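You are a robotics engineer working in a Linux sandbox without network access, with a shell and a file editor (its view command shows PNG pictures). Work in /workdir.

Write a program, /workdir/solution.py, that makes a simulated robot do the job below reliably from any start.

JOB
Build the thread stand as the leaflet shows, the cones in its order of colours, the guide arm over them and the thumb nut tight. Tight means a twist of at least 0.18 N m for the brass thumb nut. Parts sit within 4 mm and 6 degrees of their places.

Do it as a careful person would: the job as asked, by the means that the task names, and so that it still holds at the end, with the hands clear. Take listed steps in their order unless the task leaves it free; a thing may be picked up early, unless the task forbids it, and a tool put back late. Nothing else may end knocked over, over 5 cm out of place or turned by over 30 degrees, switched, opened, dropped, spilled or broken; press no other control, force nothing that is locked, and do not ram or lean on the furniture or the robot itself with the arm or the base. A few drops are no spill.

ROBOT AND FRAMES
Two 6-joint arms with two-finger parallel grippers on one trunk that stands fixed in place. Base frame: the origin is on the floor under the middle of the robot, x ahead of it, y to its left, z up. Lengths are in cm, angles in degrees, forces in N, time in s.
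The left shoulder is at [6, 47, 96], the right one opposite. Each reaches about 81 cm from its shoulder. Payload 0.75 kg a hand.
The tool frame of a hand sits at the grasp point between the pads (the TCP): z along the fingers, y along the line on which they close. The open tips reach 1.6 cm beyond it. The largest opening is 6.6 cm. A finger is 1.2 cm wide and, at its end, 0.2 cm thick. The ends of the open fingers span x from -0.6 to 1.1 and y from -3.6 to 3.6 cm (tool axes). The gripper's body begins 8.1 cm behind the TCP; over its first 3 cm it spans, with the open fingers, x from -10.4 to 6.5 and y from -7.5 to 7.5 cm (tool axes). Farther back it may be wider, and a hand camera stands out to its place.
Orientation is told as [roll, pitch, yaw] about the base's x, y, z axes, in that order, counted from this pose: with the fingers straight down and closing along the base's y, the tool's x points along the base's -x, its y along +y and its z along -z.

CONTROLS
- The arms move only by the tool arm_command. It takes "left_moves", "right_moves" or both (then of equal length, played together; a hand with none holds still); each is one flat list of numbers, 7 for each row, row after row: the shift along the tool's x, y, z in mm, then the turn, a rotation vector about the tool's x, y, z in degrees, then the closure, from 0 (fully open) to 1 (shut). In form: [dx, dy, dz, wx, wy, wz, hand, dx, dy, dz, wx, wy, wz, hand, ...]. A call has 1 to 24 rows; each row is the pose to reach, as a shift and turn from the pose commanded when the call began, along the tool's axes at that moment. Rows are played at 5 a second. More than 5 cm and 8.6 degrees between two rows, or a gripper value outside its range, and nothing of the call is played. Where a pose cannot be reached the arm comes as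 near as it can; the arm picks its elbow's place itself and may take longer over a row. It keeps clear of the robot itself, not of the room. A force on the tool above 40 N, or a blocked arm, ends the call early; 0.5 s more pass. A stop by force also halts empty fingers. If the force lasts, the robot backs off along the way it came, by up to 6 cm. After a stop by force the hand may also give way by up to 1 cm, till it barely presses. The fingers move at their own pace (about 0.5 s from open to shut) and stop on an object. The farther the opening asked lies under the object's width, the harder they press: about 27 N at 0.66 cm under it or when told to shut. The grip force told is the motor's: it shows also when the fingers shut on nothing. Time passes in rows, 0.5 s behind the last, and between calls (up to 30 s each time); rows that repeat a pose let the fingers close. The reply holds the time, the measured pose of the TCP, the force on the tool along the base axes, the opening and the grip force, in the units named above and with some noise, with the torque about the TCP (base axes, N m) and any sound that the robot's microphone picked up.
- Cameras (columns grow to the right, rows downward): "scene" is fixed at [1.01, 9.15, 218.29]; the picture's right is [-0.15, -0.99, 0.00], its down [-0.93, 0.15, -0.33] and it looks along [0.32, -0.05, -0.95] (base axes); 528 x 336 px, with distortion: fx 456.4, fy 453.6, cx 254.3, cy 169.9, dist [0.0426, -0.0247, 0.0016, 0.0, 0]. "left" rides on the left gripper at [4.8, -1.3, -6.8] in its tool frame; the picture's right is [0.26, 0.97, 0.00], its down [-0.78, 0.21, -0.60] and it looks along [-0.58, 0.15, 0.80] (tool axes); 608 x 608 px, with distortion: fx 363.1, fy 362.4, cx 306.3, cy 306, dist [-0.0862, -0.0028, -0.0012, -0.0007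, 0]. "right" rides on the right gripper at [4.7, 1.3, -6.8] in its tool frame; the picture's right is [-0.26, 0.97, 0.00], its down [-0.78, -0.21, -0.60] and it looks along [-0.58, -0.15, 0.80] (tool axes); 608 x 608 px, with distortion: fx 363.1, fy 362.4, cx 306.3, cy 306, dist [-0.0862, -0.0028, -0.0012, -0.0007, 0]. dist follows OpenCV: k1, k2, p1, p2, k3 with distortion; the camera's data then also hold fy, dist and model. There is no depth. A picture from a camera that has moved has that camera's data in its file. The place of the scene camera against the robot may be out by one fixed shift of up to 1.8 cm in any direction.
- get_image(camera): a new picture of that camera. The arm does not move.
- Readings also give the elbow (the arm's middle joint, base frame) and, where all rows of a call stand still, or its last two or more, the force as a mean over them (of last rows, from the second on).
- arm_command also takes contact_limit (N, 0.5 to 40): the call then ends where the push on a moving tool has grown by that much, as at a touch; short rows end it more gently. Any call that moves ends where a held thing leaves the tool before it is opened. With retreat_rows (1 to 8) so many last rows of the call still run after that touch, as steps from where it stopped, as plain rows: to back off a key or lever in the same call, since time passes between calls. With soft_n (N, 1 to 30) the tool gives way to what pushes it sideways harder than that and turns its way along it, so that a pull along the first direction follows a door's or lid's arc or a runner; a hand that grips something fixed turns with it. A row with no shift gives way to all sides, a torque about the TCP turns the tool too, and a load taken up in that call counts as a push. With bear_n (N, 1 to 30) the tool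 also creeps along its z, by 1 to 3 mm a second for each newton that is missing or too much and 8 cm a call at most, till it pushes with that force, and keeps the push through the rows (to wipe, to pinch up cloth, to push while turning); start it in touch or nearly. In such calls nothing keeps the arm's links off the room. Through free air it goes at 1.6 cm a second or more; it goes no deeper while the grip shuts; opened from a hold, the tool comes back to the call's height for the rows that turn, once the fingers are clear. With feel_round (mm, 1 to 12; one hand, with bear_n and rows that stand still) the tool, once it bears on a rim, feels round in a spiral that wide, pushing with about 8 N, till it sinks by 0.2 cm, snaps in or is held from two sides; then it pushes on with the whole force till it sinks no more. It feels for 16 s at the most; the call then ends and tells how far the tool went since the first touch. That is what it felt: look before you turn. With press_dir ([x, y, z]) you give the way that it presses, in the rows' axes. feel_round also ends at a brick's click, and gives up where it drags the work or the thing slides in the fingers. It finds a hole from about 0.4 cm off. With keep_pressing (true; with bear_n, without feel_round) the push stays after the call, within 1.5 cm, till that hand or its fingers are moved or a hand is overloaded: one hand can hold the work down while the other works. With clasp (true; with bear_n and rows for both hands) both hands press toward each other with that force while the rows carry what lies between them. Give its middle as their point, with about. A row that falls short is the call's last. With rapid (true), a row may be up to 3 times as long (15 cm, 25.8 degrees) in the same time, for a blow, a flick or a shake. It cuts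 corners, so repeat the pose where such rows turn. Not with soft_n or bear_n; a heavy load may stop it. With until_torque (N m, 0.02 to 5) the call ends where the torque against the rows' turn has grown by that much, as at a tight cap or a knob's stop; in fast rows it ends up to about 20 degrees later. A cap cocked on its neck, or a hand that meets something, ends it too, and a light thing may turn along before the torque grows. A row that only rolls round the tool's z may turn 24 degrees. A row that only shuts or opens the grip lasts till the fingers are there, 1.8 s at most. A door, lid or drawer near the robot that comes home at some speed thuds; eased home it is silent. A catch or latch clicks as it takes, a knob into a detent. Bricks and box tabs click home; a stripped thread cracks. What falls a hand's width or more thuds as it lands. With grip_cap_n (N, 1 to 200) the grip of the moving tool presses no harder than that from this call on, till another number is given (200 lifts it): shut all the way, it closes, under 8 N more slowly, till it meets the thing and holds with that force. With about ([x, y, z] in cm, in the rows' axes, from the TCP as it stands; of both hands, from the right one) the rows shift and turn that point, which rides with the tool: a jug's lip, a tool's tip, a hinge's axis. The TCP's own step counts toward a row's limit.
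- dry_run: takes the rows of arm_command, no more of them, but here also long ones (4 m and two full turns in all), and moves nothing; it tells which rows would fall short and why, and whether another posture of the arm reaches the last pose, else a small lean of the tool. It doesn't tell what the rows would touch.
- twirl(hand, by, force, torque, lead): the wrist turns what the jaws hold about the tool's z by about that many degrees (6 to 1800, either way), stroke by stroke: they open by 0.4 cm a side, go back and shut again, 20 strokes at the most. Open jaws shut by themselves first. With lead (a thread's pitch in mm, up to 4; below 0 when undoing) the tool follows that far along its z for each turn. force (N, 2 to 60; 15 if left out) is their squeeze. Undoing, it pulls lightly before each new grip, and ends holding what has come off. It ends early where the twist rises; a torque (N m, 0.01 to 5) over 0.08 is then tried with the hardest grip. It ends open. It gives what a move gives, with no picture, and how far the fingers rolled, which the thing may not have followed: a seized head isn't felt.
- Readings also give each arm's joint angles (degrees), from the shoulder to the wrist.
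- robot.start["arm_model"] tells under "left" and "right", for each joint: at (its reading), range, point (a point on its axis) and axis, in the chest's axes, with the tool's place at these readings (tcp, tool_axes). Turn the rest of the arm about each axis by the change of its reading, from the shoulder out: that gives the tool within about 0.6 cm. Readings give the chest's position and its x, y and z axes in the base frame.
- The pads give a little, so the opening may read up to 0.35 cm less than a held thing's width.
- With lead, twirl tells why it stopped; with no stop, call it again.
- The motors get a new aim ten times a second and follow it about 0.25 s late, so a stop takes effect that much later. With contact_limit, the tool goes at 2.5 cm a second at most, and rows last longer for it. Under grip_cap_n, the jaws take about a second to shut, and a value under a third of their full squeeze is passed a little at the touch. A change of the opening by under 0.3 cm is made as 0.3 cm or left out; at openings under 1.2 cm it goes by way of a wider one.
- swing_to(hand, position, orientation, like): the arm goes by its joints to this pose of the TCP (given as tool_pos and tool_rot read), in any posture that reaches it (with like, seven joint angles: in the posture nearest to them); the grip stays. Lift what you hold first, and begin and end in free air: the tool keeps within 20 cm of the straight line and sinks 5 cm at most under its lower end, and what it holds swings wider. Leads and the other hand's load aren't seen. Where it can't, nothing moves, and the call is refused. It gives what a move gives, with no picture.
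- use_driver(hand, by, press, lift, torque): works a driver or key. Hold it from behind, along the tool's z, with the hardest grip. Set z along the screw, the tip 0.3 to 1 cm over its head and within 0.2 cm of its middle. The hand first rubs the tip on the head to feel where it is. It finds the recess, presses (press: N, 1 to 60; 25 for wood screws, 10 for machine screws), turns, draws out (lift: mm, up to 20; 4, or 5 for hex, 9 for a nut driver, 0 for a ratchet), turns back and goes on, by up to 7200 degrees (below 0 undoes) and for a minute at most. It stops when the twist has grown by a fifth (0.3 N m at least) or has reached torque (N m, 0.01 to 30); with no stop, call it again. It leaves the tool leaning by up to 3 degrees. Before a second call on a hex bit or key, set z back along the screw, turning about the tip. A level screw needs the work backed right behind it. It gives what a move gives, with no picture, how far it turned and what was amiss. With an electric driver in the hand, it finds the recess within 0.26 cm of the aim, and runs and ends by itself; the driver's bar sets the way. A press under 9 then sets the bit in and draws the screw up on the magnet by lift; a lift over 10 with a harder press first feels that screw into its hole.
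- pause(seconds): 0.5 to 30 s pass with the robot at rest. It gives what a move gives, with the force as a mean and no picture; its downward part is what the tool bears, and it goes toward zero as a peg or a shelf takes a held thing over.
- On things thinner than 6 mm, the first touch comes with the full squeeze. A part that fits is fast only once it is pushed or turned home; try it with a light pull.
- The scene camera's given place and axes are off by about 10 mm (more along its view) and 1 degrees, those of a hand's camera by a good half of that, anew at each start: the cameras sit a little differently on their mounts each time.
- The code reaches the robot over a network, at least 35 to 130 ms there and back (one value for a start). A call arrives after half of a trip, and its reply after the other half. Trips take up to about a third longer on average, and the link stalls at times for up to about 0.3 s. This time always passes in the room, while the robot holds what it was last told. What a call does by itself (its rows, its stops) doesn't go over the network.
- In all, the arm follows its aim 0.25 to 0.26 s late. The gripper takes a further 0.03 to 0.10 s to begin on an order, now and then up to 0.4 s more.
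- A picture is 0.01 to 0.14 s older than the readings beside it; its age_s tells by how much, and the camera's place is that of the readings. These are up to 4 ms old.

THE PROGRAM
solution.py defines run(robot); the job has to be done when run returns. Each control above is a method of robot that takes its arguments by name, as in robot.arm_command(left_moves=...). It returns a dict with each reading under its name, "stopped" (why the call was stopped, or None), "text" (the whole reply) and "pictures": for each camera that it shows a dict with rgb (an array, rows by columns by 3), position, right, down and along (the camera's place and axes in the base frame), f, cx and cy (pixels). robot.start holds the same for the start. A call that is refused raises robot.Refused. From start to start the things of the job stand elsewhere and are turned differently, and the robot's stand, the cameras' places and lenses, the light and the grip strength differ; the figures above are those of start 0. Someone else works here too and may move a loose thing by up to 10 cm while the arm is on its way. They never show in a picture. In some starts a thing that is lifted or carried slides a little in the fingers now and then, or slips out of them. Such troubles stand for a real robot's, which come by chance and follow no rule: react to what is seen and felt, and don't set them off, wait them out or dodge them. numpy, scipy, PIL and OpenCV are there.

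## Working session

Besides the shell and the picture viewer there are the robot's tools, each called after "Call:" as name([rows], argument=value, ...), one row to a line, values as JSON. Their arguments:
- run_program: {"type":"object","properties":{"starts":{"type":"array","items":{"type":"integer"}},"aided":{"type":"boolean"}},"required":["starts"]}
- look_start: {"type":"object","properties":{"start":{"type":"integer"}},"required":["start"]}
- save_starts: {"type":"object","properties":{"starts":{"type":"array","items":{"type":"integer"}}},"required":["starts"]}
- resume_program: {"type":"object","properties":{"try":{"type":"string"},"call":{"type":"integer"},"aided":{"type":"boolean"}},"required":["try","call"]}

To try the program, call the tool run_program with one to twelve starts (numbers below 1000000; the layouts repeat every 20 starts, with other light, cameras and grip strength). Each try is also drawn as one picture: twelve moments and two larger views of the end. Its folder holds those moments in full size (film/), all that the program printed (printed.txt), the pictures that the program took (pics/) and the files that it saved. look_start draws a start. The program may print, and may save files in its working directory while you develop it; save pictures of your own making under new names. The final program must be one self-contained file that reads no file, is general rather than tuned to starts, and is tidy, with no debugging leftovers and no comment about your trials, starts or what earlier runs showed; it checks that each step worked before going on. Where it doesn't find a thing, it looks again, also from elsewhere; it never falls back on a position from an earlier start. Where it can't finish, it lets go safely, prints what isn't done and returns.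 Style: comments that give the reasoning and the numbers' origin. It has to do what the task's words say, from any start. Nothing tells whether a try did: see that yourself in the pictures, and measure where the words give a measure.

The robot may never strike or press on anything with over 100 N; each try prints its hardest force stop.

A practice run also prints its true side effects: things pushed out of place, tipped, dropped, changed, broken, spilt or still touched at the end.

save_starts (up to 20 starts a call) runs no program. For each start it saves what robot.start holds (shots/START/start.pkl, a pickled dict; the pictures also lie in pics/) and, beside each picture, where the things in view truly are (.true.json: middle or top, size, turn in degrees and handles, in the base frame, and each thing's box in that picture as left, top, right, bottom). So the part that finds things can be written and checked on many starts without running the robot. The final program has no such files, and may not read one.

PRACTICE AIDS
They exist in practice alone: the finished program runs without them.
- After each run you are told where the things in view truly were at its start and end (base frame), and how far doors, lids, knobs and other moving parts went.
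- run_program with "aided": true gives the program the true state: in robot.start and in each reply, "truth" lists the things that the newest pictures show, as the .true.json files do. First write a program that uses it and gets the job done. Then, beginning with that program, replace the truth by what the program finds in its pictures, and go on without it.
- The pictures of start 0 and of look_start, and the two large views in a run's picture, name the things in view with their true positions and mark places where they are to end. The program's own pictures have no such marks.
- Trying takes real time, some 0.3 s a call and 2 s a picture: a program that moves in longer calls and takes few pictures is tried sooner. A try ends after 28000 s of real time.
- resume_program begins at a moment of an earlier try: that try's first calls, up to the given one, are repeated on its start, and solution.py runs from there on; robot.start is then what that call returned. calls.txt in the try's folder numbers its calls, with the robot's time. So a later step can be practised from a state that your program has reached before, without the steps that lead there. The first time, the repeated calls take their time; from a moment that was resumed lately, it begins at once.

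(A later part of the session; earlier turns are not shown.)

View /workdir/v/a.png

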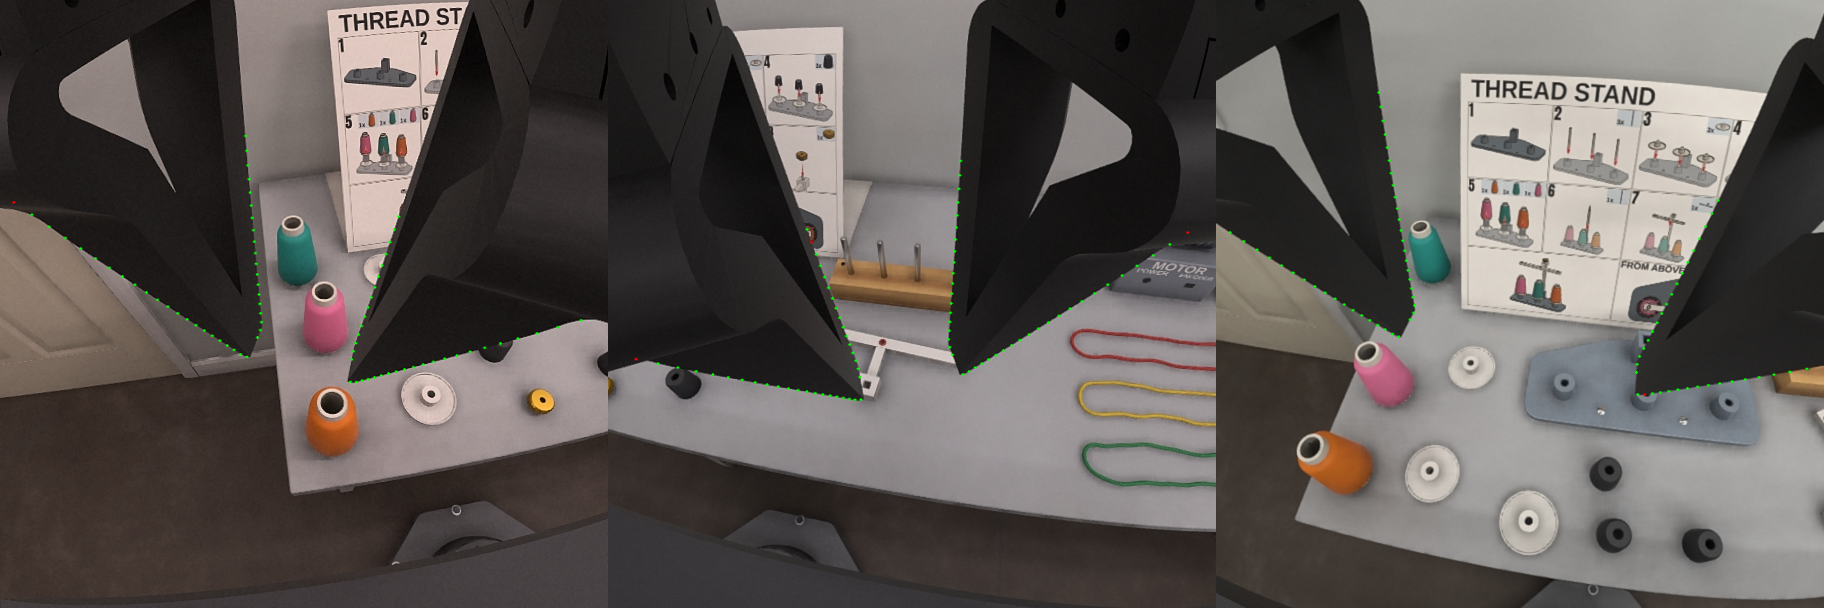

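```bash
cd /workdir/dev && ls -la && cat core.py shape.py
```

```text
total 1096
drwxr-xr-x 2 agent agent   4096 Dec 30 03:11 .
drwxr-xr-x 8 agent agent   4096 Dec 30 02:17 ..
-rw-r--r-- 1 agent agent   3756 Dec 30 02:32 ba.py
-rw-r--r-- 1 agent agent 960251 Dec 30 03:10 camfits.pkl
-rw-r--r-- 1 agent agent  29800 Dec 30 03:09 cams.pkl
-rw-r--r-- 1 agent agent   4799 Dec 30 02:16 core.py
-rw-r--r-- 1 agent agent   3138 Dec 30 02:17 devlib.py
-rw-r--r-- 1 agent agent   1331 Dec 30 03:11 dims.json
-rw-r--r-- 1 agent agent   1040 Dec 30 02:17 e1.py
-rw-r--r-- 1 agent agent   2624 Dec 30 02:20 e2.py
-rw-r--r-- 1 agent agent   1669 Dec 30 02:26 e3.py
-rw-r--r-- 1 agent agent   1822 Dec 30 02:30 load.py
-rw-r--r-- 1 agent agent   3654 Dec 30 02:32 models.py
-rw-r--r-- 1 agent agent    540 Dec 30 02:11 mont.py
-rw-r--r-- 1 agent agent    635 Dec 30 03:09 ov.py
-rw-r--r-- 1 agent agent   1297 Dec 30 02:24 plot.py
-rw-r--r-- 1 agent agent    917 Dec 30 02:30 pv.py
-rw-r--r-- 1 agent agent   9389 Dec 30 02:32 shape.py
-rw-r--r-- 1 agent agent   1084 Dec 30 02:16 t0.py
-rw-r--r-- 1 agent agent    860 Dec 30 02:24 t1.py
-rw-r--r-- 1 agent agent   3728 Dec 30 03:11 t10.py
-rw-r--r-- 1 agent agent    384 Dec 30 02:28 t2.py
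-rw-r--r-- 1 agent agent   1602 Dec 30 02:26 t3.py
-rw-r--r-- 1 agent agent   1326 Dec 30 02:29 t4.py
-rw-r--r-- 1 agent agent   1620 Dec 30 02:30 t5.py
-rw-r--r-- 1 agent agent    652 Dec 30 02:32 t6.py
-rw-r--r-- 1 agent agent   2978 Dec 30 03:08 t7.py
-rw-r--r-- 1 agent agent    781 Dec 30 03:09 t8.py
-rw-r--r-- 1 agent agent   2207 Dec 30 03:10 t9.py
-rw-r--r-- 1 agent agent   2994 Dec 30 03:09 things9.pkl
import math
import numpy as np
import cv2
from scipy.spatial.transform import Rotation

UP = np.array([0.0, 0.0, 1.0])
FINGERS_DOWN = np.diag([-1.0, 1.0, -1.0])


def unit(v):
    v = np.asarray(v, float)
    return v / np.linalg.norm(v, axis=-1, keepdims=True)


def rot(vec):
    return cv2.Rodrigues(np.asarray(vec, float))[0]


def rotvec(R):
    return Rotation.from_matrix(R).as_rotvec()


def pose(R=None, p=(0, 0, 0)):
    T = np.eye(4)
    if R is not None:
        T[:3, :3] = R
    T[:3, 3] = p
    return T


def inv(T):
    return pose(T[:3, :3].T, -T[:3, :3].T @ T[:3, 3])


def apply(T, pts):
    return np.asarray(pts, float) @ T[:3, :3].T + T[:3, 3]


def rz(deg):
    return rot(UP * math.radians(deg))


def grip_axes(heading, tilt):
    """Tool axes with level jaws, the fingers `tilt` degrees from straight down toward `heading`."""
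    return rz(heading) @ rot([0, -math.radians(tilt), 0]) @ FINGERS_DOWN


def to_rpy(R):
    return Rotation.from_matrix(R @ FINGERS_DOWN).as_euler("xyz", degrees=True)


def from_rpy(rpy):
    return Rotation.from_euler("xyz", rpy, degrees=True).as_matrix() @ FINGERS_DOWN


class Kinematics:
    JOINTS = [0, 1, 3, 4, 5, 6]

    def __init__(self, start, side):
        m = start["arm_model"][side]
        chest = pose(np.array(start["chest axes"], float).T, start["chest position"])
        self.points = apply(chest, np.array(m["point"])[self.JOINTS])
        self.axes = unit(np.array(m["axis"])[self.JOINTS] @ chest[:3, :3].T)
        self.range = np.array(m["range"], float)[self.JOINTS]
        u, _, vt = np.linalg.svd(np.array(m["tool_axes"]).T)
        self.tool = chest @ pose(u @ vt, m["tcp"])
        self.at = np.array(m["at"], float)[self.JOINTS]
        tool, self.points, self.axes = self.chain(np.zeros(6))
        self.tool, self.at = tool, np.zeros(6)
        self.shoulder = self.points[1]
        upper, fore = self.points[2] - self.points[1], self.points[4] - self.points[2]
        self.upper, self.fore = np.linalg.norm(upper), np.linalg.norm(fore)
        self.upper_lean = math.atan2(upper[0], upper[2])
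        self.hand = np.linalg.norm(tool[:3, 3] - self.points[4])
        self.signs = np.sign(self.axes[[0, 3, 5], 2])

    def chain(self, q):
        T, points, axes = np.eye(4), [], []
        for p, a, d in zip(self.points, self.axes, np.radians(q - self.at)):
            points.append(T[:3, :3] @ p + T[:3, 3])
            axes.append(T[:3, :3] @ a)
            R = rot(a * d)
            T = T @ pose(R, p - R @ p)
        return T @ self.tool, np.array(points), np.array(axes)

    def forward(self, q):
        return self.chain(np.asarray(q, float))[0]

    def inverse(self, T, flip=False):
        w = T[:3, 3] - self.hand * T[:3, 2] - self.shoulder
        d = np.linalg.norm(w)
        if d >= self.upper + self.fore - 0.02:
            return None
        az = math.atan2(w[1], w[0])
        lean = math.atan2(math.hypot(w[0], w[1]), w[2])
        a = math.acos((self.upper ** 2 + d * d - self.fore ** 2) / (2 * self.upper * d))
        b = math.acos((self.fore ** 2 + d * d - self.upper ** 2) / (2 * self.fore * d))
        q2, fore = lean - a - self.upper_lean, lean + b
        M = (rot(UP * az) @ rot([0, fore, 0])).T @ T[:3, :3] @ self.tool[:3, :3].T
        s = -1 if flip else 1
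        q5 = math.atan2(s * M[1, 2], s * M[0, 2])
        q6 = s * math.acos(np.clip(M[2, 2], -1, 1))
        q7 = math.atan2(s * M[2, 1], -s * M[2, 0])
        return np.degrees([az * self.signs[0], q2, fore - q2, q5 * self.signs[1], q6, q7 * self.signs[2]])


class Lens:
    def __init__(self, pic):
        self.f = np.array([pic["f"], pic.get("fy", pic["f"])], float)
        self.c = np.array([pic["cx"], pic["cy"]], float)
        self.dist = np.array(pic.get("dist", np.zeros(5)), float)

    def project(self, pts):
        pts = np.asarray(pts, float)
        z = np.maximum(pts[..., 2], 1e-3)
        x, y = pts[..., 0] / z, pts[..., 1] / z
        k1, k2, p1, p2, k3 = self.dist
        r2 = np.minimum(x * x + y * y, 2.5)
        g = 1 + r2 * (k1 + r2 * (k2 + r2 * k3))
        u = x * g + 2 * p1 * x * y + p2 * (r2 + 2 * x * x)
        v = y * g + p1 * (r2 + 2 * y * y) + 2 * p2 * x * y
        return np.stack([u, v], -1) * self.f + self.c

    def rays(self, px):
        px = np.asarray(px, float)
        K = np.array([[self.f[0], 0, self.c[0]], [0, self.f[1], self.c[1]], [0, 0, 1]])
        xy = cv2.undistortPointsIter(px.reshape(-1, 1, 2), K, self.dist, None, None,
                                     (cv2.TERM_CRITERIA_COUNT, 20, 0)).reshape(px.shape)
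        return unit(np.concatenate([xy, np.ones(px.shape[:-1] + (1,))], -1))


def camera_pose(pic):
    u, _, vt = np.linalg.svd(np.array([pic["right"], pic["down"], pic["along"]], float).T)
    return pose(u @ vt, pic["position"])


# ---------------------------------------------------------------------------------------------
# Shapes: the edges a thing shows from a viewpoint, and the volume by which it hides others
# ---------------------------------------------------------------------------------------------

def circle(sides=32):
    a = np.arange(sides) * 2 * np.pi / sides
    return np.c_[np.cos(a), np.sin(a)]


SQUARE = np.array([[1.0, -1.0], [1.0, 1.0], [-1.0, 1.0], [-1.0, -1.0]])


def ring(outline, z):
    return np.c_[outline, np.full(len(outline), float(z))]


def rounded(corners, radius, inset=0.0):
    """A convex polygon (anticlockwise) with rounded corners, drawn in by `inset`."""
    corners, out = np.asarray(corners, float), []
    for before, corner, after in zip(np.roll(corners, 1, 0), corners, np.roll(corners, -1, 0)):
        n1, n2 = (unit([d[1], -d[0]]) for d in (corner - before, after - corner))
        centre = corner - radius * (n1 + n2) / (1 + n1 @ n2)
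        out += [centre + (radius - inset) * unit(n1 + s * (n2 - n1)) for s in np.linspace(0, 1, 6)]
    return np.array(out)


class Shape:
    """Edge samples with their two faces' normals, and convex pieces for the hiding test."""
    SPACING = 0.31  # cm between samples: 3 to 14 pixels at the distances the hand cameras work at

    def __init__(self):
        self.rows, self.pieces, self.corners = np.zeros((0, 17)), [], np.zeros((0, 3))

    def loft(self, rings, creases=(), upright_creases=False, skip=()):
        """Join rings that run outward along the bottom, up the outside, inward and down the bore."""
        rings = np.array(rings, float)
        turned = np.roll(rings, -1, 1)
        normals = np.cross(turned[:-1] - rings[1:], turned[1:] - rings[:-1])
        normals /= np.linalg.norm(normals, axis=2, keepdims=True) + 1e-12
        level = np.broadcast_to(UP, (1,) + rings.shape[1:])
        normals = np.concatenate([-level, normals, level])
        heights = rings[:, :, 2].mean(1)
        for k in range(len(rings)):
            if k not in skip:
                # An edge inside a bore's mouth is in view if the spot straight above it is.
                sunk = heights[:k + 1].max() - heights[k]
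                self.add_edges(rings[k], turned[k], normals[k], normals[k + 1], k in creases, sunk)
            if k and heights[k] > heights[k - 1] + 1e-3:
                self.add_edges(rings[k - 1], rings[k], np.roll(normals[k], 1, 0), normals[k], upright_creases, 0.0)
                planes = np.vstack([normals[k], UP, -UP])
                both = np.vstack(rings[k - 1:k + 1])
                self.pieces.append((planes, (both @ planes.T).max(0), both.mean(0),
                                    np.linalg.norm(both - both.mean(0), axis=1).max()))
                self.corners = np.vstack([self.corners, both])
        return self

    def lathe(self, profile, at=(0, 0), outline=None, **marks):
        outline = circle() if outline is None else outline
        return self.loft([ring(outline * r + at, z) for r, z in profile], **marks)

    def add_edges(self, a, b, n1, n2, crease, sunk):
        length = np.linalg.norm(b - a, axis=1)
        count = np.ceil(length / self.SPACING).astype(int)
        i = np.repeat(np.arange(len(a)), count)
        s = (np.arange(len(i)) - np.repeat(np.cumsum(count) - count, count) + 0.5) / count[i]
        step = (b - a)[i] / count[i, None]
        flags = np.tile([float(crease), sunk], (len(i), 1))
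        self.rows = np.vstack([self.rows, np.c_[a[i] + s[:, None] * (b - a)[i], step, n1[i], n2[i], flags,
                                                np.zeros((len(i), 3))]])

    def showing(self, eye):
        """Indices of the outline and crease samples for an eye given in the shape's frame."""
        ray = eye - self.rows[:, :3]
        f1, f2 = (ray * self.rows[:, 6:9]).sum(1) > 0, (ray * self.rows[:, 9:12]).sum(1) > 0
        return np.flatnonzero((f1 != f2) | ((self.rows[:, 12] > 0) & f1))

    def hides(self, eye, points, margin=-0.03):
        """Which points lie behind the shape, grown by `margin` (all in the shape's frame)."""
        hidden, ray = np.zeros(len(points), bool), points - eye
        square = (ray * ray).sum(1)
        for planes, offsets, centre, radius in self.pieces:
            t = np.clip(ray @ (centre - eye) / square, 0, 1)
            near = np.flatnonzero(np.linalg.norm(eye + t[:, None] * ray - centre, axis=1) < radius + abs(margin))
            if len(near):
                gap = offsets + margin - planes @ eye
                if margin < 0:
                    gap[-2:] -= 0.9 * margin  # pieces that are stacked must not part
                rate = ray[near] @ planes.T
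                t = gap / np.where(np.abs(rate) < 1e-9, 1e-9, rate)
                enter = np.where(rate < 0, t, 0).max(1)
                hidden[near] |= enter < np.where(rate >= 0, t, 1).min(1)
        return hidden


class View:
    """One picture, with the colour steps found across predicted edges."""
    # Brightness, and red-green and yellow-blue weighted up: shadows change the first, things all three.
    CHANNELS = np.array([[0.33, 0.34, 0.33], [0.7, -0.7, 0.0], [0.45, 0.45, -0.9]], np.float32)

    def __init__(self, pic):
        self.rgb, self.lens = np.asarray(pic["rgb"], np.uint8), Lens(pic)
        self.size = np.array(self.rgb.shape[1::-1])
        self.colour = cv2.GaussianBlur(self.rgb.astype(np.float32) @ self.CHANNELS.T, (0, 0), 0.7)
        self.grain = 1.48 * float(np.median(np.abs(self.colour[2:, :, 0] - self.colour[:-2, :, 0]))) / 2

    def inside(self, px, border=4):
        return ((px > border) & (px < self.size - 1 - border)).all(-1)

    def strength(self, px, normal, reach):
        """Edge strength (0 to 1) and raw slope along each normal, a value a pixel."""
        s = np.arange(-reach - 2, reach + 3, dtype=np.float32)
        along = np.c_[-normal[:, 1], normal[:, 0]]
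        line = px[:, None] + normal[:, None] * s[None, :, None]
        strips = [cv2.remap(self.colour, (line + along[:, None] * u).astype(np.float32), None, cv2.INTER_LINEAR,
                            borderMode=cv2.BORDER_REPLICATE) for u in (-1.5, 0, 1.5)]
        mean = sum(strips) / 3
        slope = np.linalg.norm(mean[:, 2:] - mean[:, :-2], axis=2) / 2
        # An edge that crosses the predicted one, rather than runs with it, counts for less.
        cross = np.linalg.norm(strips[2] - strips[0], axis=2)[:, 1:-1] / 3
        floor = 1.5 * self.grain + 0.012 * mean[:, 1:-1, 0] + 0.3
        return slope ** 2 / (slope ** 2 + (2 * cross) ** 2 + (2 * floor) ** 2), slope

    def candidates(self, px, normal, reach):
        """Sub-pixel offsets of the slope's peaks along each normal, and their strengths (0 where none)."""
        strength, slope = self.strength(px, normal, reach)
        left, mid, right = slope[:, :-2], slope[:, 1:-1], slope[:, 2:]
        peak = (mid > left) & (mid >= right)
        shift = np.where(peak, 0.5 * (left - right) / np.minimum(left - 2 * mid + right, -1e-6), 0)
        # Of two steps close together the steeper one is more likely the thing's own edge.
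        rank = np.sqrt(mid / (cv2.dilate(mid, np.ones((1, 9), np.uint8)) + 1e-6))
        return np.arange(-reach, reach + 1) + shift, np.where(peak, strength[:, 1:-1] * rank, 0)


class Edges:
    """The samples of one placed shape that a camera can see."""

    def __init__(self, view, camera, shape, place, screens):
        self.view = view
        index = shape.showing(apply(inv(place), camera[:3, 3]))
        local = apply(inv(camera) @ place, shape.rows[index, :3])
        index = index[(local[:, 2] > 1) & view.inside(view.lens.project(local))]
        self.in_frame = len(index)
        for other, other_place, margin in screens:
            if len(index):
                probe = shape.rows[index, :3] + shape.rows[index, 13:14] * UP
                back = inv(other_place)
                index = index[~other.hides(apply(back, camera[:3, 3]), apply(back @ place, probe), margin)]
        self.index, self.points = index, shape.rows[index, :3]
        to_camera = inv(camera) @ place
        self.px = view.lens.project(apply(to_camera, self.points))
        step = view.lens.project(apply(to_camera, self.points + shape.rows[index, 3:6])) - self.px
        length = np.linalg.norm(step, axis=1) + 1e-9
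        self.normal = np.c_[step[:, 1], -step[:, 0]] / length[:, None]
        self.weight = np.minimum(length / 8, 1.0)  # samples nearer than 8 pixels share their errors

    def search(self, reach):
        self.offsets, self.strengths = self.view.candidates(self.px, self.normal, reach)

    def match(self, camera, place, spread):
        """Misses in pixels, their weights, and their change with each sample's place in the room."""
        world = apply(place, self.points)
        local = apply(inv(camera), world)
        px = self.view.lens.project(local)
        now = ((px - self.px) * self.normal).sum(1)
        miss = self.offsets - now[:, None]
        share = self.strengths * np.exp(-0.5 * (miss / spread) ** 2)
        total = share.sum(1)
        slope = np.stack([((self.view.lens.project(local + 0.01 * e) - px) * self.normal).sum(1) / 0.01
                          for e in np.eye(3)], 1)
        self.support = total / (total + 0.25)
        return (share * miss).sum(1) / (total + 1e-9), self.weight * self.support, slope @ camera[:3, :3].T, world
```

```bash
cd /workdir/dev && cat models.py dims.json devlib.py load.py ba.py
```

```text
from core import *
exec(open('/workdir/dev/shape.py').read())
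D=dict(
 base=dict(front=-4.0,side=14.4,knee=4.6,back=8.3,backw=3.5,rad=2.5,th=0.9,fil=0.25,pitch=9.6,rb=1.4,rt=1.22,hb=3.1,rc=0.58,rh=0.43,dc=.12,sx=6.1,sw=1.25,sh=4.8,sc=0.75,si=0.63),
 rack=dict(w=2.0,y0=-16.5,y1=2.0,h=3.6),
 spindle=dict(r=0.4,c=0.12,L=9.5),
 mast=dict(w=0.6,h1=19.2,w2=0.41,h2=20.9,rs=0.28,h3=22.0),
 dish=dict(R=3.0,hr=0.45,ri=2.85,hf=0.25,rh=1.0,h=1.6,rb=0.43),
 sleeve=dict(r0=1.62,z0=0.15,r1=1.35,z1=2.85,r2=1.0,h=3.2,rb=0.5),
 cone=dict(rt0=2.2,z0=0.7,r1=2.7,z1=1.6,r2=2.0,z2=8.2,r3=1.6,z3=8.9,rt=1.3,h=10.0,ri=1.0),
 nut=dict(rn=0.7,zn=0.45,R=1.38,z1=0.6,z2=1.25,rt=1.2,h=1.4,rb=0.3),
 guide=dict(hw=1.15,hh=1.8,hc=0.52,hi=0.43,sw=0.5,sh=1.1,x=6.1,bw=0.65,bl=10.7,bh=1.1,re=0.5,pe=9.6),
 finger=dict(ax=0.56,az=1.5,bx=-0.56,bz=1.7,t=0.2,ux=-2.2,uy=0.35,lx=2.1,ly=0.3,ox=1.9,oy=2.4),
)
import json,os
if os.path.exists('/workdir/dev/dims.json'):
    for k,v in json.load(open('/workdir/dev/dims.json')).items(): D[k].update(v)
class O:
    def __init__(s,d): s.__dict__.update(d)
def box(x0,x1,y0,y1): return np.array([[x1,y0],[x1,y1],[x0,y1],[x0,y0]],float)
def make(name,d=None):
    d=O(d or D[name.rstrip('+-')]); S=Shape()
    if name=='base':
        c=[(d.front,d.side),(d.front,-d.side),(d.knee,-d.side),(d.back,-d.backw),(d.back,d.backw),(d.knee,d.side)]
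        S.loft([ring(rounded(c,d.rad),0),ring(rounded(c,d.rad),d.th-d.fil),ring(rounded(c,d.rad,d.fil*.3),d.th-d.fil*.3),ring(rounded(c,d.rad,d.fil),d.th)])
        for y in (-d.pitch,0,d.pitch): S.lathe([(d.rb,d.th),(d.rt,d.hb),(d.rc,d.hb),(d.rh,d.hb-d.dc),(d.rh,d.hb-1)],(0,y),creases=(0,1,3),skip=(4,))
        S.lathe([(d.sw,d.th),(d.sw,d.sh),(d.sc,d.sh),(d.si,d.sh-d.dc),(d.si,d.sh-1)],(d.sx,0),SQUARE,creases=(0,1,3),upright_creases=True,skip=(4,))
    if name=='rack':
        b=box(-d.w,d.w,d.y0,d.y1); S.loft([ring(b,0),ring(b,d.h)],creases=(0,1),upright_creases=True)
    if name=='spindle': S.lathe([(d.r-d.c,0),(d.r,d.c),(d.r,d.L-d.c),(d.r-d.c,d.L)])
    if name=='mast':
        S.lathe([(d.w,0),(d.w,d.h1),(d.w2,d.h1),(d.w2,d.h2)],outline=SQUARE,creases=(1,3),upright_creases=True)
        S.lathe([(d.rs,d.h2),(d.rs,d.h3)],skip=(0,))
    if name=='dish': S.lathe([(d.R,0),(d.R,d.hr),(d.ri,d.hr),(d.ri,d.hf),(d.rh,d.hf),(d.rh,d.h),(d.rb,d.h),(d.rb,d.h-1)],creases=(1,5,6),skip=(2,3,4,7))
    if name=='sleeve': S.lathe([(d.r0-.1,0),(d.r0,d.z0),(d.r1,d.z1),(d.r2,d.h),(d.rb,d.h),(d.rb,d.h-1)],creases=(4,),skip=(5,))
    if name=='cone': S.lathe([(d.rt0,0),(d.rt0,d.z0),(d.r1*.7+d.rt0*.3,d.z0*.7+d.z1*.3),(d.r1,d.z1),(d.r2,d.z2),(d.r3,d.z3),(d.rt+.05,d.z3+.1),(d.rt,d.h),(d.ri,d.h),(d.ri,d.h-1)],creases=(1,6,7,8),skip=(9,))
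    if name=='nut': S.lathe([(d.rn,0),(d.rn,d.zn),(d.rt,d.zn),(d.R,d.z1),(d.R,d.z2),(d.rt,d.h),(d.rb,d.h),(d.rb,d.h-1)],creases=(6,),skip=(7,))
    if name=='guide':
        S.lathe([(d.hw,0),(d.hw,d.hh),(d.hc,d.hh),(d.hi,d.hh-.1),(d.hi,d.hh-1)],outline=SQUARE,creases=(1,3),upright_creases=True,skip=(4,))
        b=box(-d.x+d.bw,-d.hw,-d.sw,d.sw); S.loft([ring(b,0),ring(b,d.sh)],creases=(1,))
        b=box(-d.x-d.bw,-d.x+d.bw,-d.bl,d.bl); S.loft([ring(b,0),ring(b,d.bh)],creases=(1,),upright_creases=True)
        for y in (-d.pe,0,d.pe): S.lathe([(d.re,d.bh),(d.re,d.bh+.05)],(-d.x,y),outline=circle(16),creases=(1,),skip=(0,))
    if name.startswith('finger'):
        sg=1 if name[-1]=='+' else -1
        tip=np.array([[d.ax,0,d.az],[d.ax,d.t,d.az],[d.bx,d.t,d.bz],[d.bx,0,d.bz]])
        root=np.array([[d.lx,d.ly,-4],[d.ox,d.oy,-4],[d.ux,d.oy,-4],[d.ux,d.uy,-4]])
        R=np.array([root,tip])*[1,sg,1]
        S.loft(R[:,::sg],skip=(0,))
    return S
{"base": {"front": -3.88, "side": 13.92, "knee": 4.47, "back": 8.27, "backw": 2.86, "rad": 1.9, "th": 1.0, "fil": 0.2, "pitch": 9.5, "rb": 1.4, "rt": 1.2, "hb": 3.2, "rc": 0.54, "rh": 0.43, "dc": 0.1, "sx": 6, "sw": 1.2, "sh": 5.2, "sc": 0.7, "si": 0.6287}, "rack": {"w": 2.2, "y0": -17.5, "y1": 2.5, "h": 3.6}, "spindle": {"r": 0.4, "c": 0.1, "L": 9.5}, "mast": {"w": 0.6, "h1": 19.0, "w2": 0.39, "h2": 20.75, "rs": 0.29, "h3": 21.95}, "dish": {"R": 3.0, "hr": 0.46, "ri": 2.85, "hf": 0.25, "rh": 0.9965, "h": 1.6, "rb": 0.4178}, "sleeve": {"r0": 1.6387, "z0": 0.15, "r1": 1.3667, "z1": 2.9612, "r2": 1.2222, "h": 3.18, "rb": 0.4441}, "cone": {"rt0": 2.0528, "z0": 0.673, "r1": 2.8032, "z1": 1.4562, "r2": 2.0406, "z2": 8.4511, "r3": 1.7497, "z3": 8.9691, "rt": 1.2917, "h": 10.0, "ri": 0.9924}, "nut": {"rn": 0.7, "zn": 0.45, "R": 1.3734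, "z1": 0.58, "z2": 1.18, "rt": 1.2244, "h": 1.42, "rb": 0.3087}, "guide": {"hw": 1.203, "hh": 1.82, "hc": 0.4765, "hi": 0.4345, "sw": 0.6, "sh": 1.2, "x": 6.0025, "bw": 0.699, "bl": 10.7, "bh": 1.2, "re": 0.4945, "pe": 9.5}, "finger": {"ax": 0.8286381015041311, "az": 1.6596908719125214, "bx": -0.16266034628718498, "bz": 1.6266043482886696, "t": 0.17197052979540098, "ux": -2.167743938343208, "uy": 0.5496187187078875, "lx": 2.1, "ly": 0.3, "ox": 1.96966667360518, "oy": 2.614340513574104}}import pickle, time
np.set_printoptions(precision=2, suppress=True, linewidth=170)

class Rec:
    """Development wrapper: records every call and reply."""
    def __init__(self, robot):
        self._r = robot; self.start = robot.start; self.Refused = robot.Refused
        self.log = [("start", {}, self._strip(robot.start))]
        self.notes = []
    def _strip(self, r):
        r = dict(r)
        if "pictures" in r and r["pictures"]:
            r["pictures"] = {c: {k: v for k, v in p.items() if k != "rgb"} for c, p in r["pictures"].items()}
        return r
    def __getattr__(self, name):
        f = getattr(self._r, name)
        def call(**kw):
            try:
                r = f(**kw)
            except self.Refused as e:
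                self.log.append((name, kw, {"refused": str(e)})); raise
            self.log.append((name, kw, self._strip(r)))
            return r
        return call
    def save(self):
        pickle.dump(self.log, open("log.pkl", "wb"))

class Simple:
    def __init__(self, robot, side):
        self.robot, self.side = robot, side
        self.kin = Kinematics(robot.start, side)
        self.r = robot.start; self.grip = 0.0
    @property
    def T(self):
        return pose(from_rpy(self.r[self.side + "_tool_rot"]), self.r[self.side + "_tool_pos"])
    def show(self, tag=""):
        r, s = self.r, self.side
        print(tag, "n=%d t=%.1f" % (len(self.robot.log) - 1, r["clock"]), r[s + "_tool_pos"], r[s + "_tool_rot"], "F", r[s + "_wrist_force"], "M", r[s + "_torque"], "w", r[s + "_width"], r[s + "_grasp_force"], "q", r[s + "_joint angles"], r["stopped"])
    def swing(self, p, heading, tilt, spin=0, flip=False):
        R = grip_axes(heading, tilt) @ rz(spin)
        q = self.kin.inverse(pose(R, p), flip)
        kw = {} if q is None else {"like": [float(v) for v in np.insert(q, 2, 0)]}
        try:
            self.r = self.robot.swing_to(hand=self.side, position=[float(v) for v in p], orientation=[float(v) for v in to_rpy(R)], **kw)
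        except self.robot.Refused as e:
            print("refused", p, heading, tilt, spin, q, e); return False
        self.goal = pose(R, p)
        self.show("swing %s %s %s %s" % (p, heading, tilt, spin)); return True
    def rows(self, D, step=2.0, turn=6.0, hold=1, **kw):
        w = np.degrees(rotvec(D[:3, :3])); d = D[:3, 3]
        n = int(max(1, np.ceil(np.linalg.norm(d) / step), np.ceil(np.linalg.norm(w) / turn)))
        n = min(n, 24 - hold)
        rows = []
        for i in list(range(1, n + 1)) + [n] * hold:
            rows += [*(d * 10 * i / n), *(w * i / n), self.grip]
        self.r = self.robot.arm_command(**{self.side + "_moves": [float(v) for v in rows]}, **kw)
        return self.r
    def to(self, T, **kw):
        return self.rows(inv(self.T) @ T, **kw)
    def by(self, d, **kw):
        return self.rows(pose(None, self.T[:3, :3].T @ np.array(d, float)), **kw)
    def pic(self, cam=None):
        r = self.robot.get_image(camera=cam or self.side)
        return r["pictures"][cam or self.side]

def run(robot):
    rec = Rec(robot)
    try:
        main(rec)
    finally:
        rec.save()
from core import *
import pickle, glob, json, os
from PIL import Image
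np.set_printoptions(precision=2,suppress=True,linewidth=170)
def rundir(tag):
    return sorted(glob.glob(f'/workdir/runs/{tag}*'))[0]
def load(tag):
    d=rundir(tag); log=pickle.load(open(d+'/log.pkl','rb'))
    files=sorted(glob.glob(d+'/pics/*.png'),key=lambda f:int(os.path.basename(f).split('_')[0]))
    files=[f for f in files if not os.path.basename(f).startswith('000')]
    k=0
    for c in log[0][2].get('pictures',{}): log[0][2]['pictures'][c]['file']=f'{d}/pics/000_{c}.png'
    for name,kw,r in log[1:]:
        for c,p in (r.get('pictures') or {}).items():
            if k<len(files): p['file']=files[k]
            k+=1
    return log
def withrgb(p):
    p=dict(p); p['rgb']=np.array(Image.open(p['file']).convert('RGB')); return p
def readT(r,s): return pose(from_rpy(r[s+'_tool_rot']),r[s+'_tool_pos'])
def jac(k,q):
    T,P,A=k.chain(q)
    return np.vstack([np.cross(A,T[:3,3]-P).T/100,A.T])
def readq(k,r,s):
    q=np.array(r[s+'_joint angles'])[k.JOINTS]; T=readT(r,s); F=k.forward(q); J=jac(k,q)
    e=np.r_[(T[:3,3]-F[:3,3])/100/0.0001,rotvec(T[:3,:3]@F[:3,:3].T)/np.radians(.03)]
    A=np.vstack([J[:3]/0.0001,J[3:]/np.radians(.03),np.eye(6)/np.radians(.03)])
    return q+np.degrees(np.linalg.lstsq(A,np.r_[e,np.zeros(6)],rcond=None)[0])
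def before(log,n,side='left'):
    while side+'_joint angles' not in log[n][2]: n-=1
    return log[n][2]
def allpics(tag):
    log=load(tag); out={}
    for i,l in enumerate(log):
        for c,p in (l[2].get('pictures') or {}).items():
            if 'file' not in p: continue
            p['side']=c; p['reading']=before(log,i); p['truth']=l[2].get('truth'); p['n']=i; p['start']=log[0][2]
            k=int(os.path.basename(p['file'])[:3]); out[k if i else '0'+c]=p
    return out
from load import *
from models import *
from mont import mont
NAMES={'spindle':'spindle','cone dish':'dish','tapered sleeve':'sleeve','overlock cone':'cone','square mast':'mast','brass thumb nut':'nut','thread guide arm':'guide'}
def scene_truth(start):
    T=[]
    for t in start['truth']:
        if t['name'] not in NAMES: continue
        n=NAMES[t['name']]; c=np.array(t['centre'][:2]+[t['foot_top_z'][0]]); R=np.eye(3)
        if n=='guide':
            R=rz(t['yaw']+90); c=c+R@[2.8,0,0]
        T.append([n,pose(R,c)])
        if n=='mast':
            T.append(['base',pose(None,c+[-5.5,34.5,-.6])]); T.append(['rack',pose(None,c+[0,14.5,-.6])])
    return T
def fingermask(view):
    g=cv2.GaussianBlur(view.rgb.max(2),(0,0),2); m=(g<48).astype(np.uint8); m=cv2.morphologyEx(m,cv2.MORPH_OPEN,np.ones((5,5)))
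    n,lab=cv2.connectedComponents(m); keep=set(lab[-1])|set(lab[200:,0])|set(lab[200:,-1]); keep.discard(0)
    return cv2.dilate(np.isin(lab,list(keep)).astype(np.uint8),np.ones((9,9)))>0
def edges(view,C,things,S,mask=None):
    scr=[(S[n],T,-.03) for n,T in things]; out=[]
    for n,T in things:
        e=Edges(view,C,S[n],T,scr)
        if mask is not None and len(e.px):
            k=~mask[e.px[:,1].astype(int),e.px[:,0].astype(int)]
            for a in ('index','points','px','normal','weight'): setattr(e,a,getattr(e,a)[k])
        out.append(e)
    return out
def nudge(T,x): return pose(rot(x[3:])@T[:3,:3],T[:3,3]+x[:3])
def coarse(view,C,things,S,mask,R=48):
    E=[e for e in edges(view,C,things,S,mask) if len(e.px)]
    pts=np.vstack([apply(T,e.points) for (n,T),e in zip(things,edges(view,C,things,S,mask))]); nrm=np.vstack([e.normal for e in E]); w=np.hstack([e.weight for e in E])
    k=np.random.default_rng(0).choice(len(w),min(500,len(w)),False,w/w.sum()); pts,nrm=pts[k],nrm[k]
    col=cv2.GaussianBlur(view.colour,(0,0),1.5); gx=cv2.Sobel(col,-1,1,0)/8; gy=cv2.Sobel(col,-1,0,1)/8
    xx,xy,yy=(gx*gx).sum(2),(gx*gy).sum(2),(gy*gy).sum(2); den=xx+yy+4; a=cv2.GaussianBlur((xx-yy)/den*~mask,(0,0),2); b=cv2.GaussianBlur(2*xy/den*~mask,(0,0),2)
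    c2,s2=nrm[:,0]**2-nrm[:,1]**2,2*nrm[:,0]*nrm[:,1]; best=(-1e9,None)
    g=np.radians(np.arange(-8,8.1,.5)); 
    for rz_ in np.radians(np.arange(-6,6.1,2)):
      for dz in (-1,0,1):
        W=np.array([[u,v,rz_] for u in g for v in g]); Rm=Rotation.from_rotvec(W).as_matrix()
        px=view.lens.project(np.einsum('nj,kji->kni',apply(inv(C),pts)-[0,0,dz],Rm)); ok=view.inside(px,1); q=np.clip(np.round(px).astype(int),0,607)
        sc=((a[q[...,1],q[...,0]]*c2+b[q[...,1],q[...,0]]*s2)*ok).mean(1); i=sc.argmax()
        if sc[i]>best[0]: best=(sc[i],C@pose(Rm[i],[0,0,dz]))
    return best[1]
def fitcam(view,C,things,S,mask,spreads=(5,3,2,1.2)):
    for sp in spreads:
        E=edges(view,C,things,S,mask)
        for e in E:
            if len(e.px): e.search(int(3*sp)+2)
        for it in range(4):
            H=np.diag([1,1,1,400,400,400.])*.1; g=np.zeros(6); sw=tw=0
            for (n,T),e in zip(things,E):
                if not len(e.px): continue
                r,w,a,X=e.match(C,T,sp); J=-np.c_[a,np.cross(X-C[:3,3],a)]; H+=J.T@(J*w[:,None]); g+=J.T@(w*r); sw+=w.sum(); tw+=e.weight.sum()
            C=nudge(C,np.linalg.solve(H,g))
    return C,sw/tw,H
def overlay(view,E,scale=1,crop=None,turn=True):
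    im=cv2.resize(view.rgb,None,fx=scale,fy=scale,interpolation=cv2.INTER_CUBIC)
    for e in E:
        sup=getattr(e,'support',np.ones(len(e.px)))
        for p,s in zip(e.px,sup): cv2.circle(im,tuple(np.round(((p+.5)*scale-.5)*8).astype(int)),6,(0,255,0) if s>.4 else (255,0,0),-1,cv2.LINE_AA,3)
    if turn: im=im[::-1,::-1]
    if crop: im=im[crop[1]*scale:crop[3]*scale,crop[0]*scale:crop[2]*scale]
    return np.ascontiguousarray(im)
```

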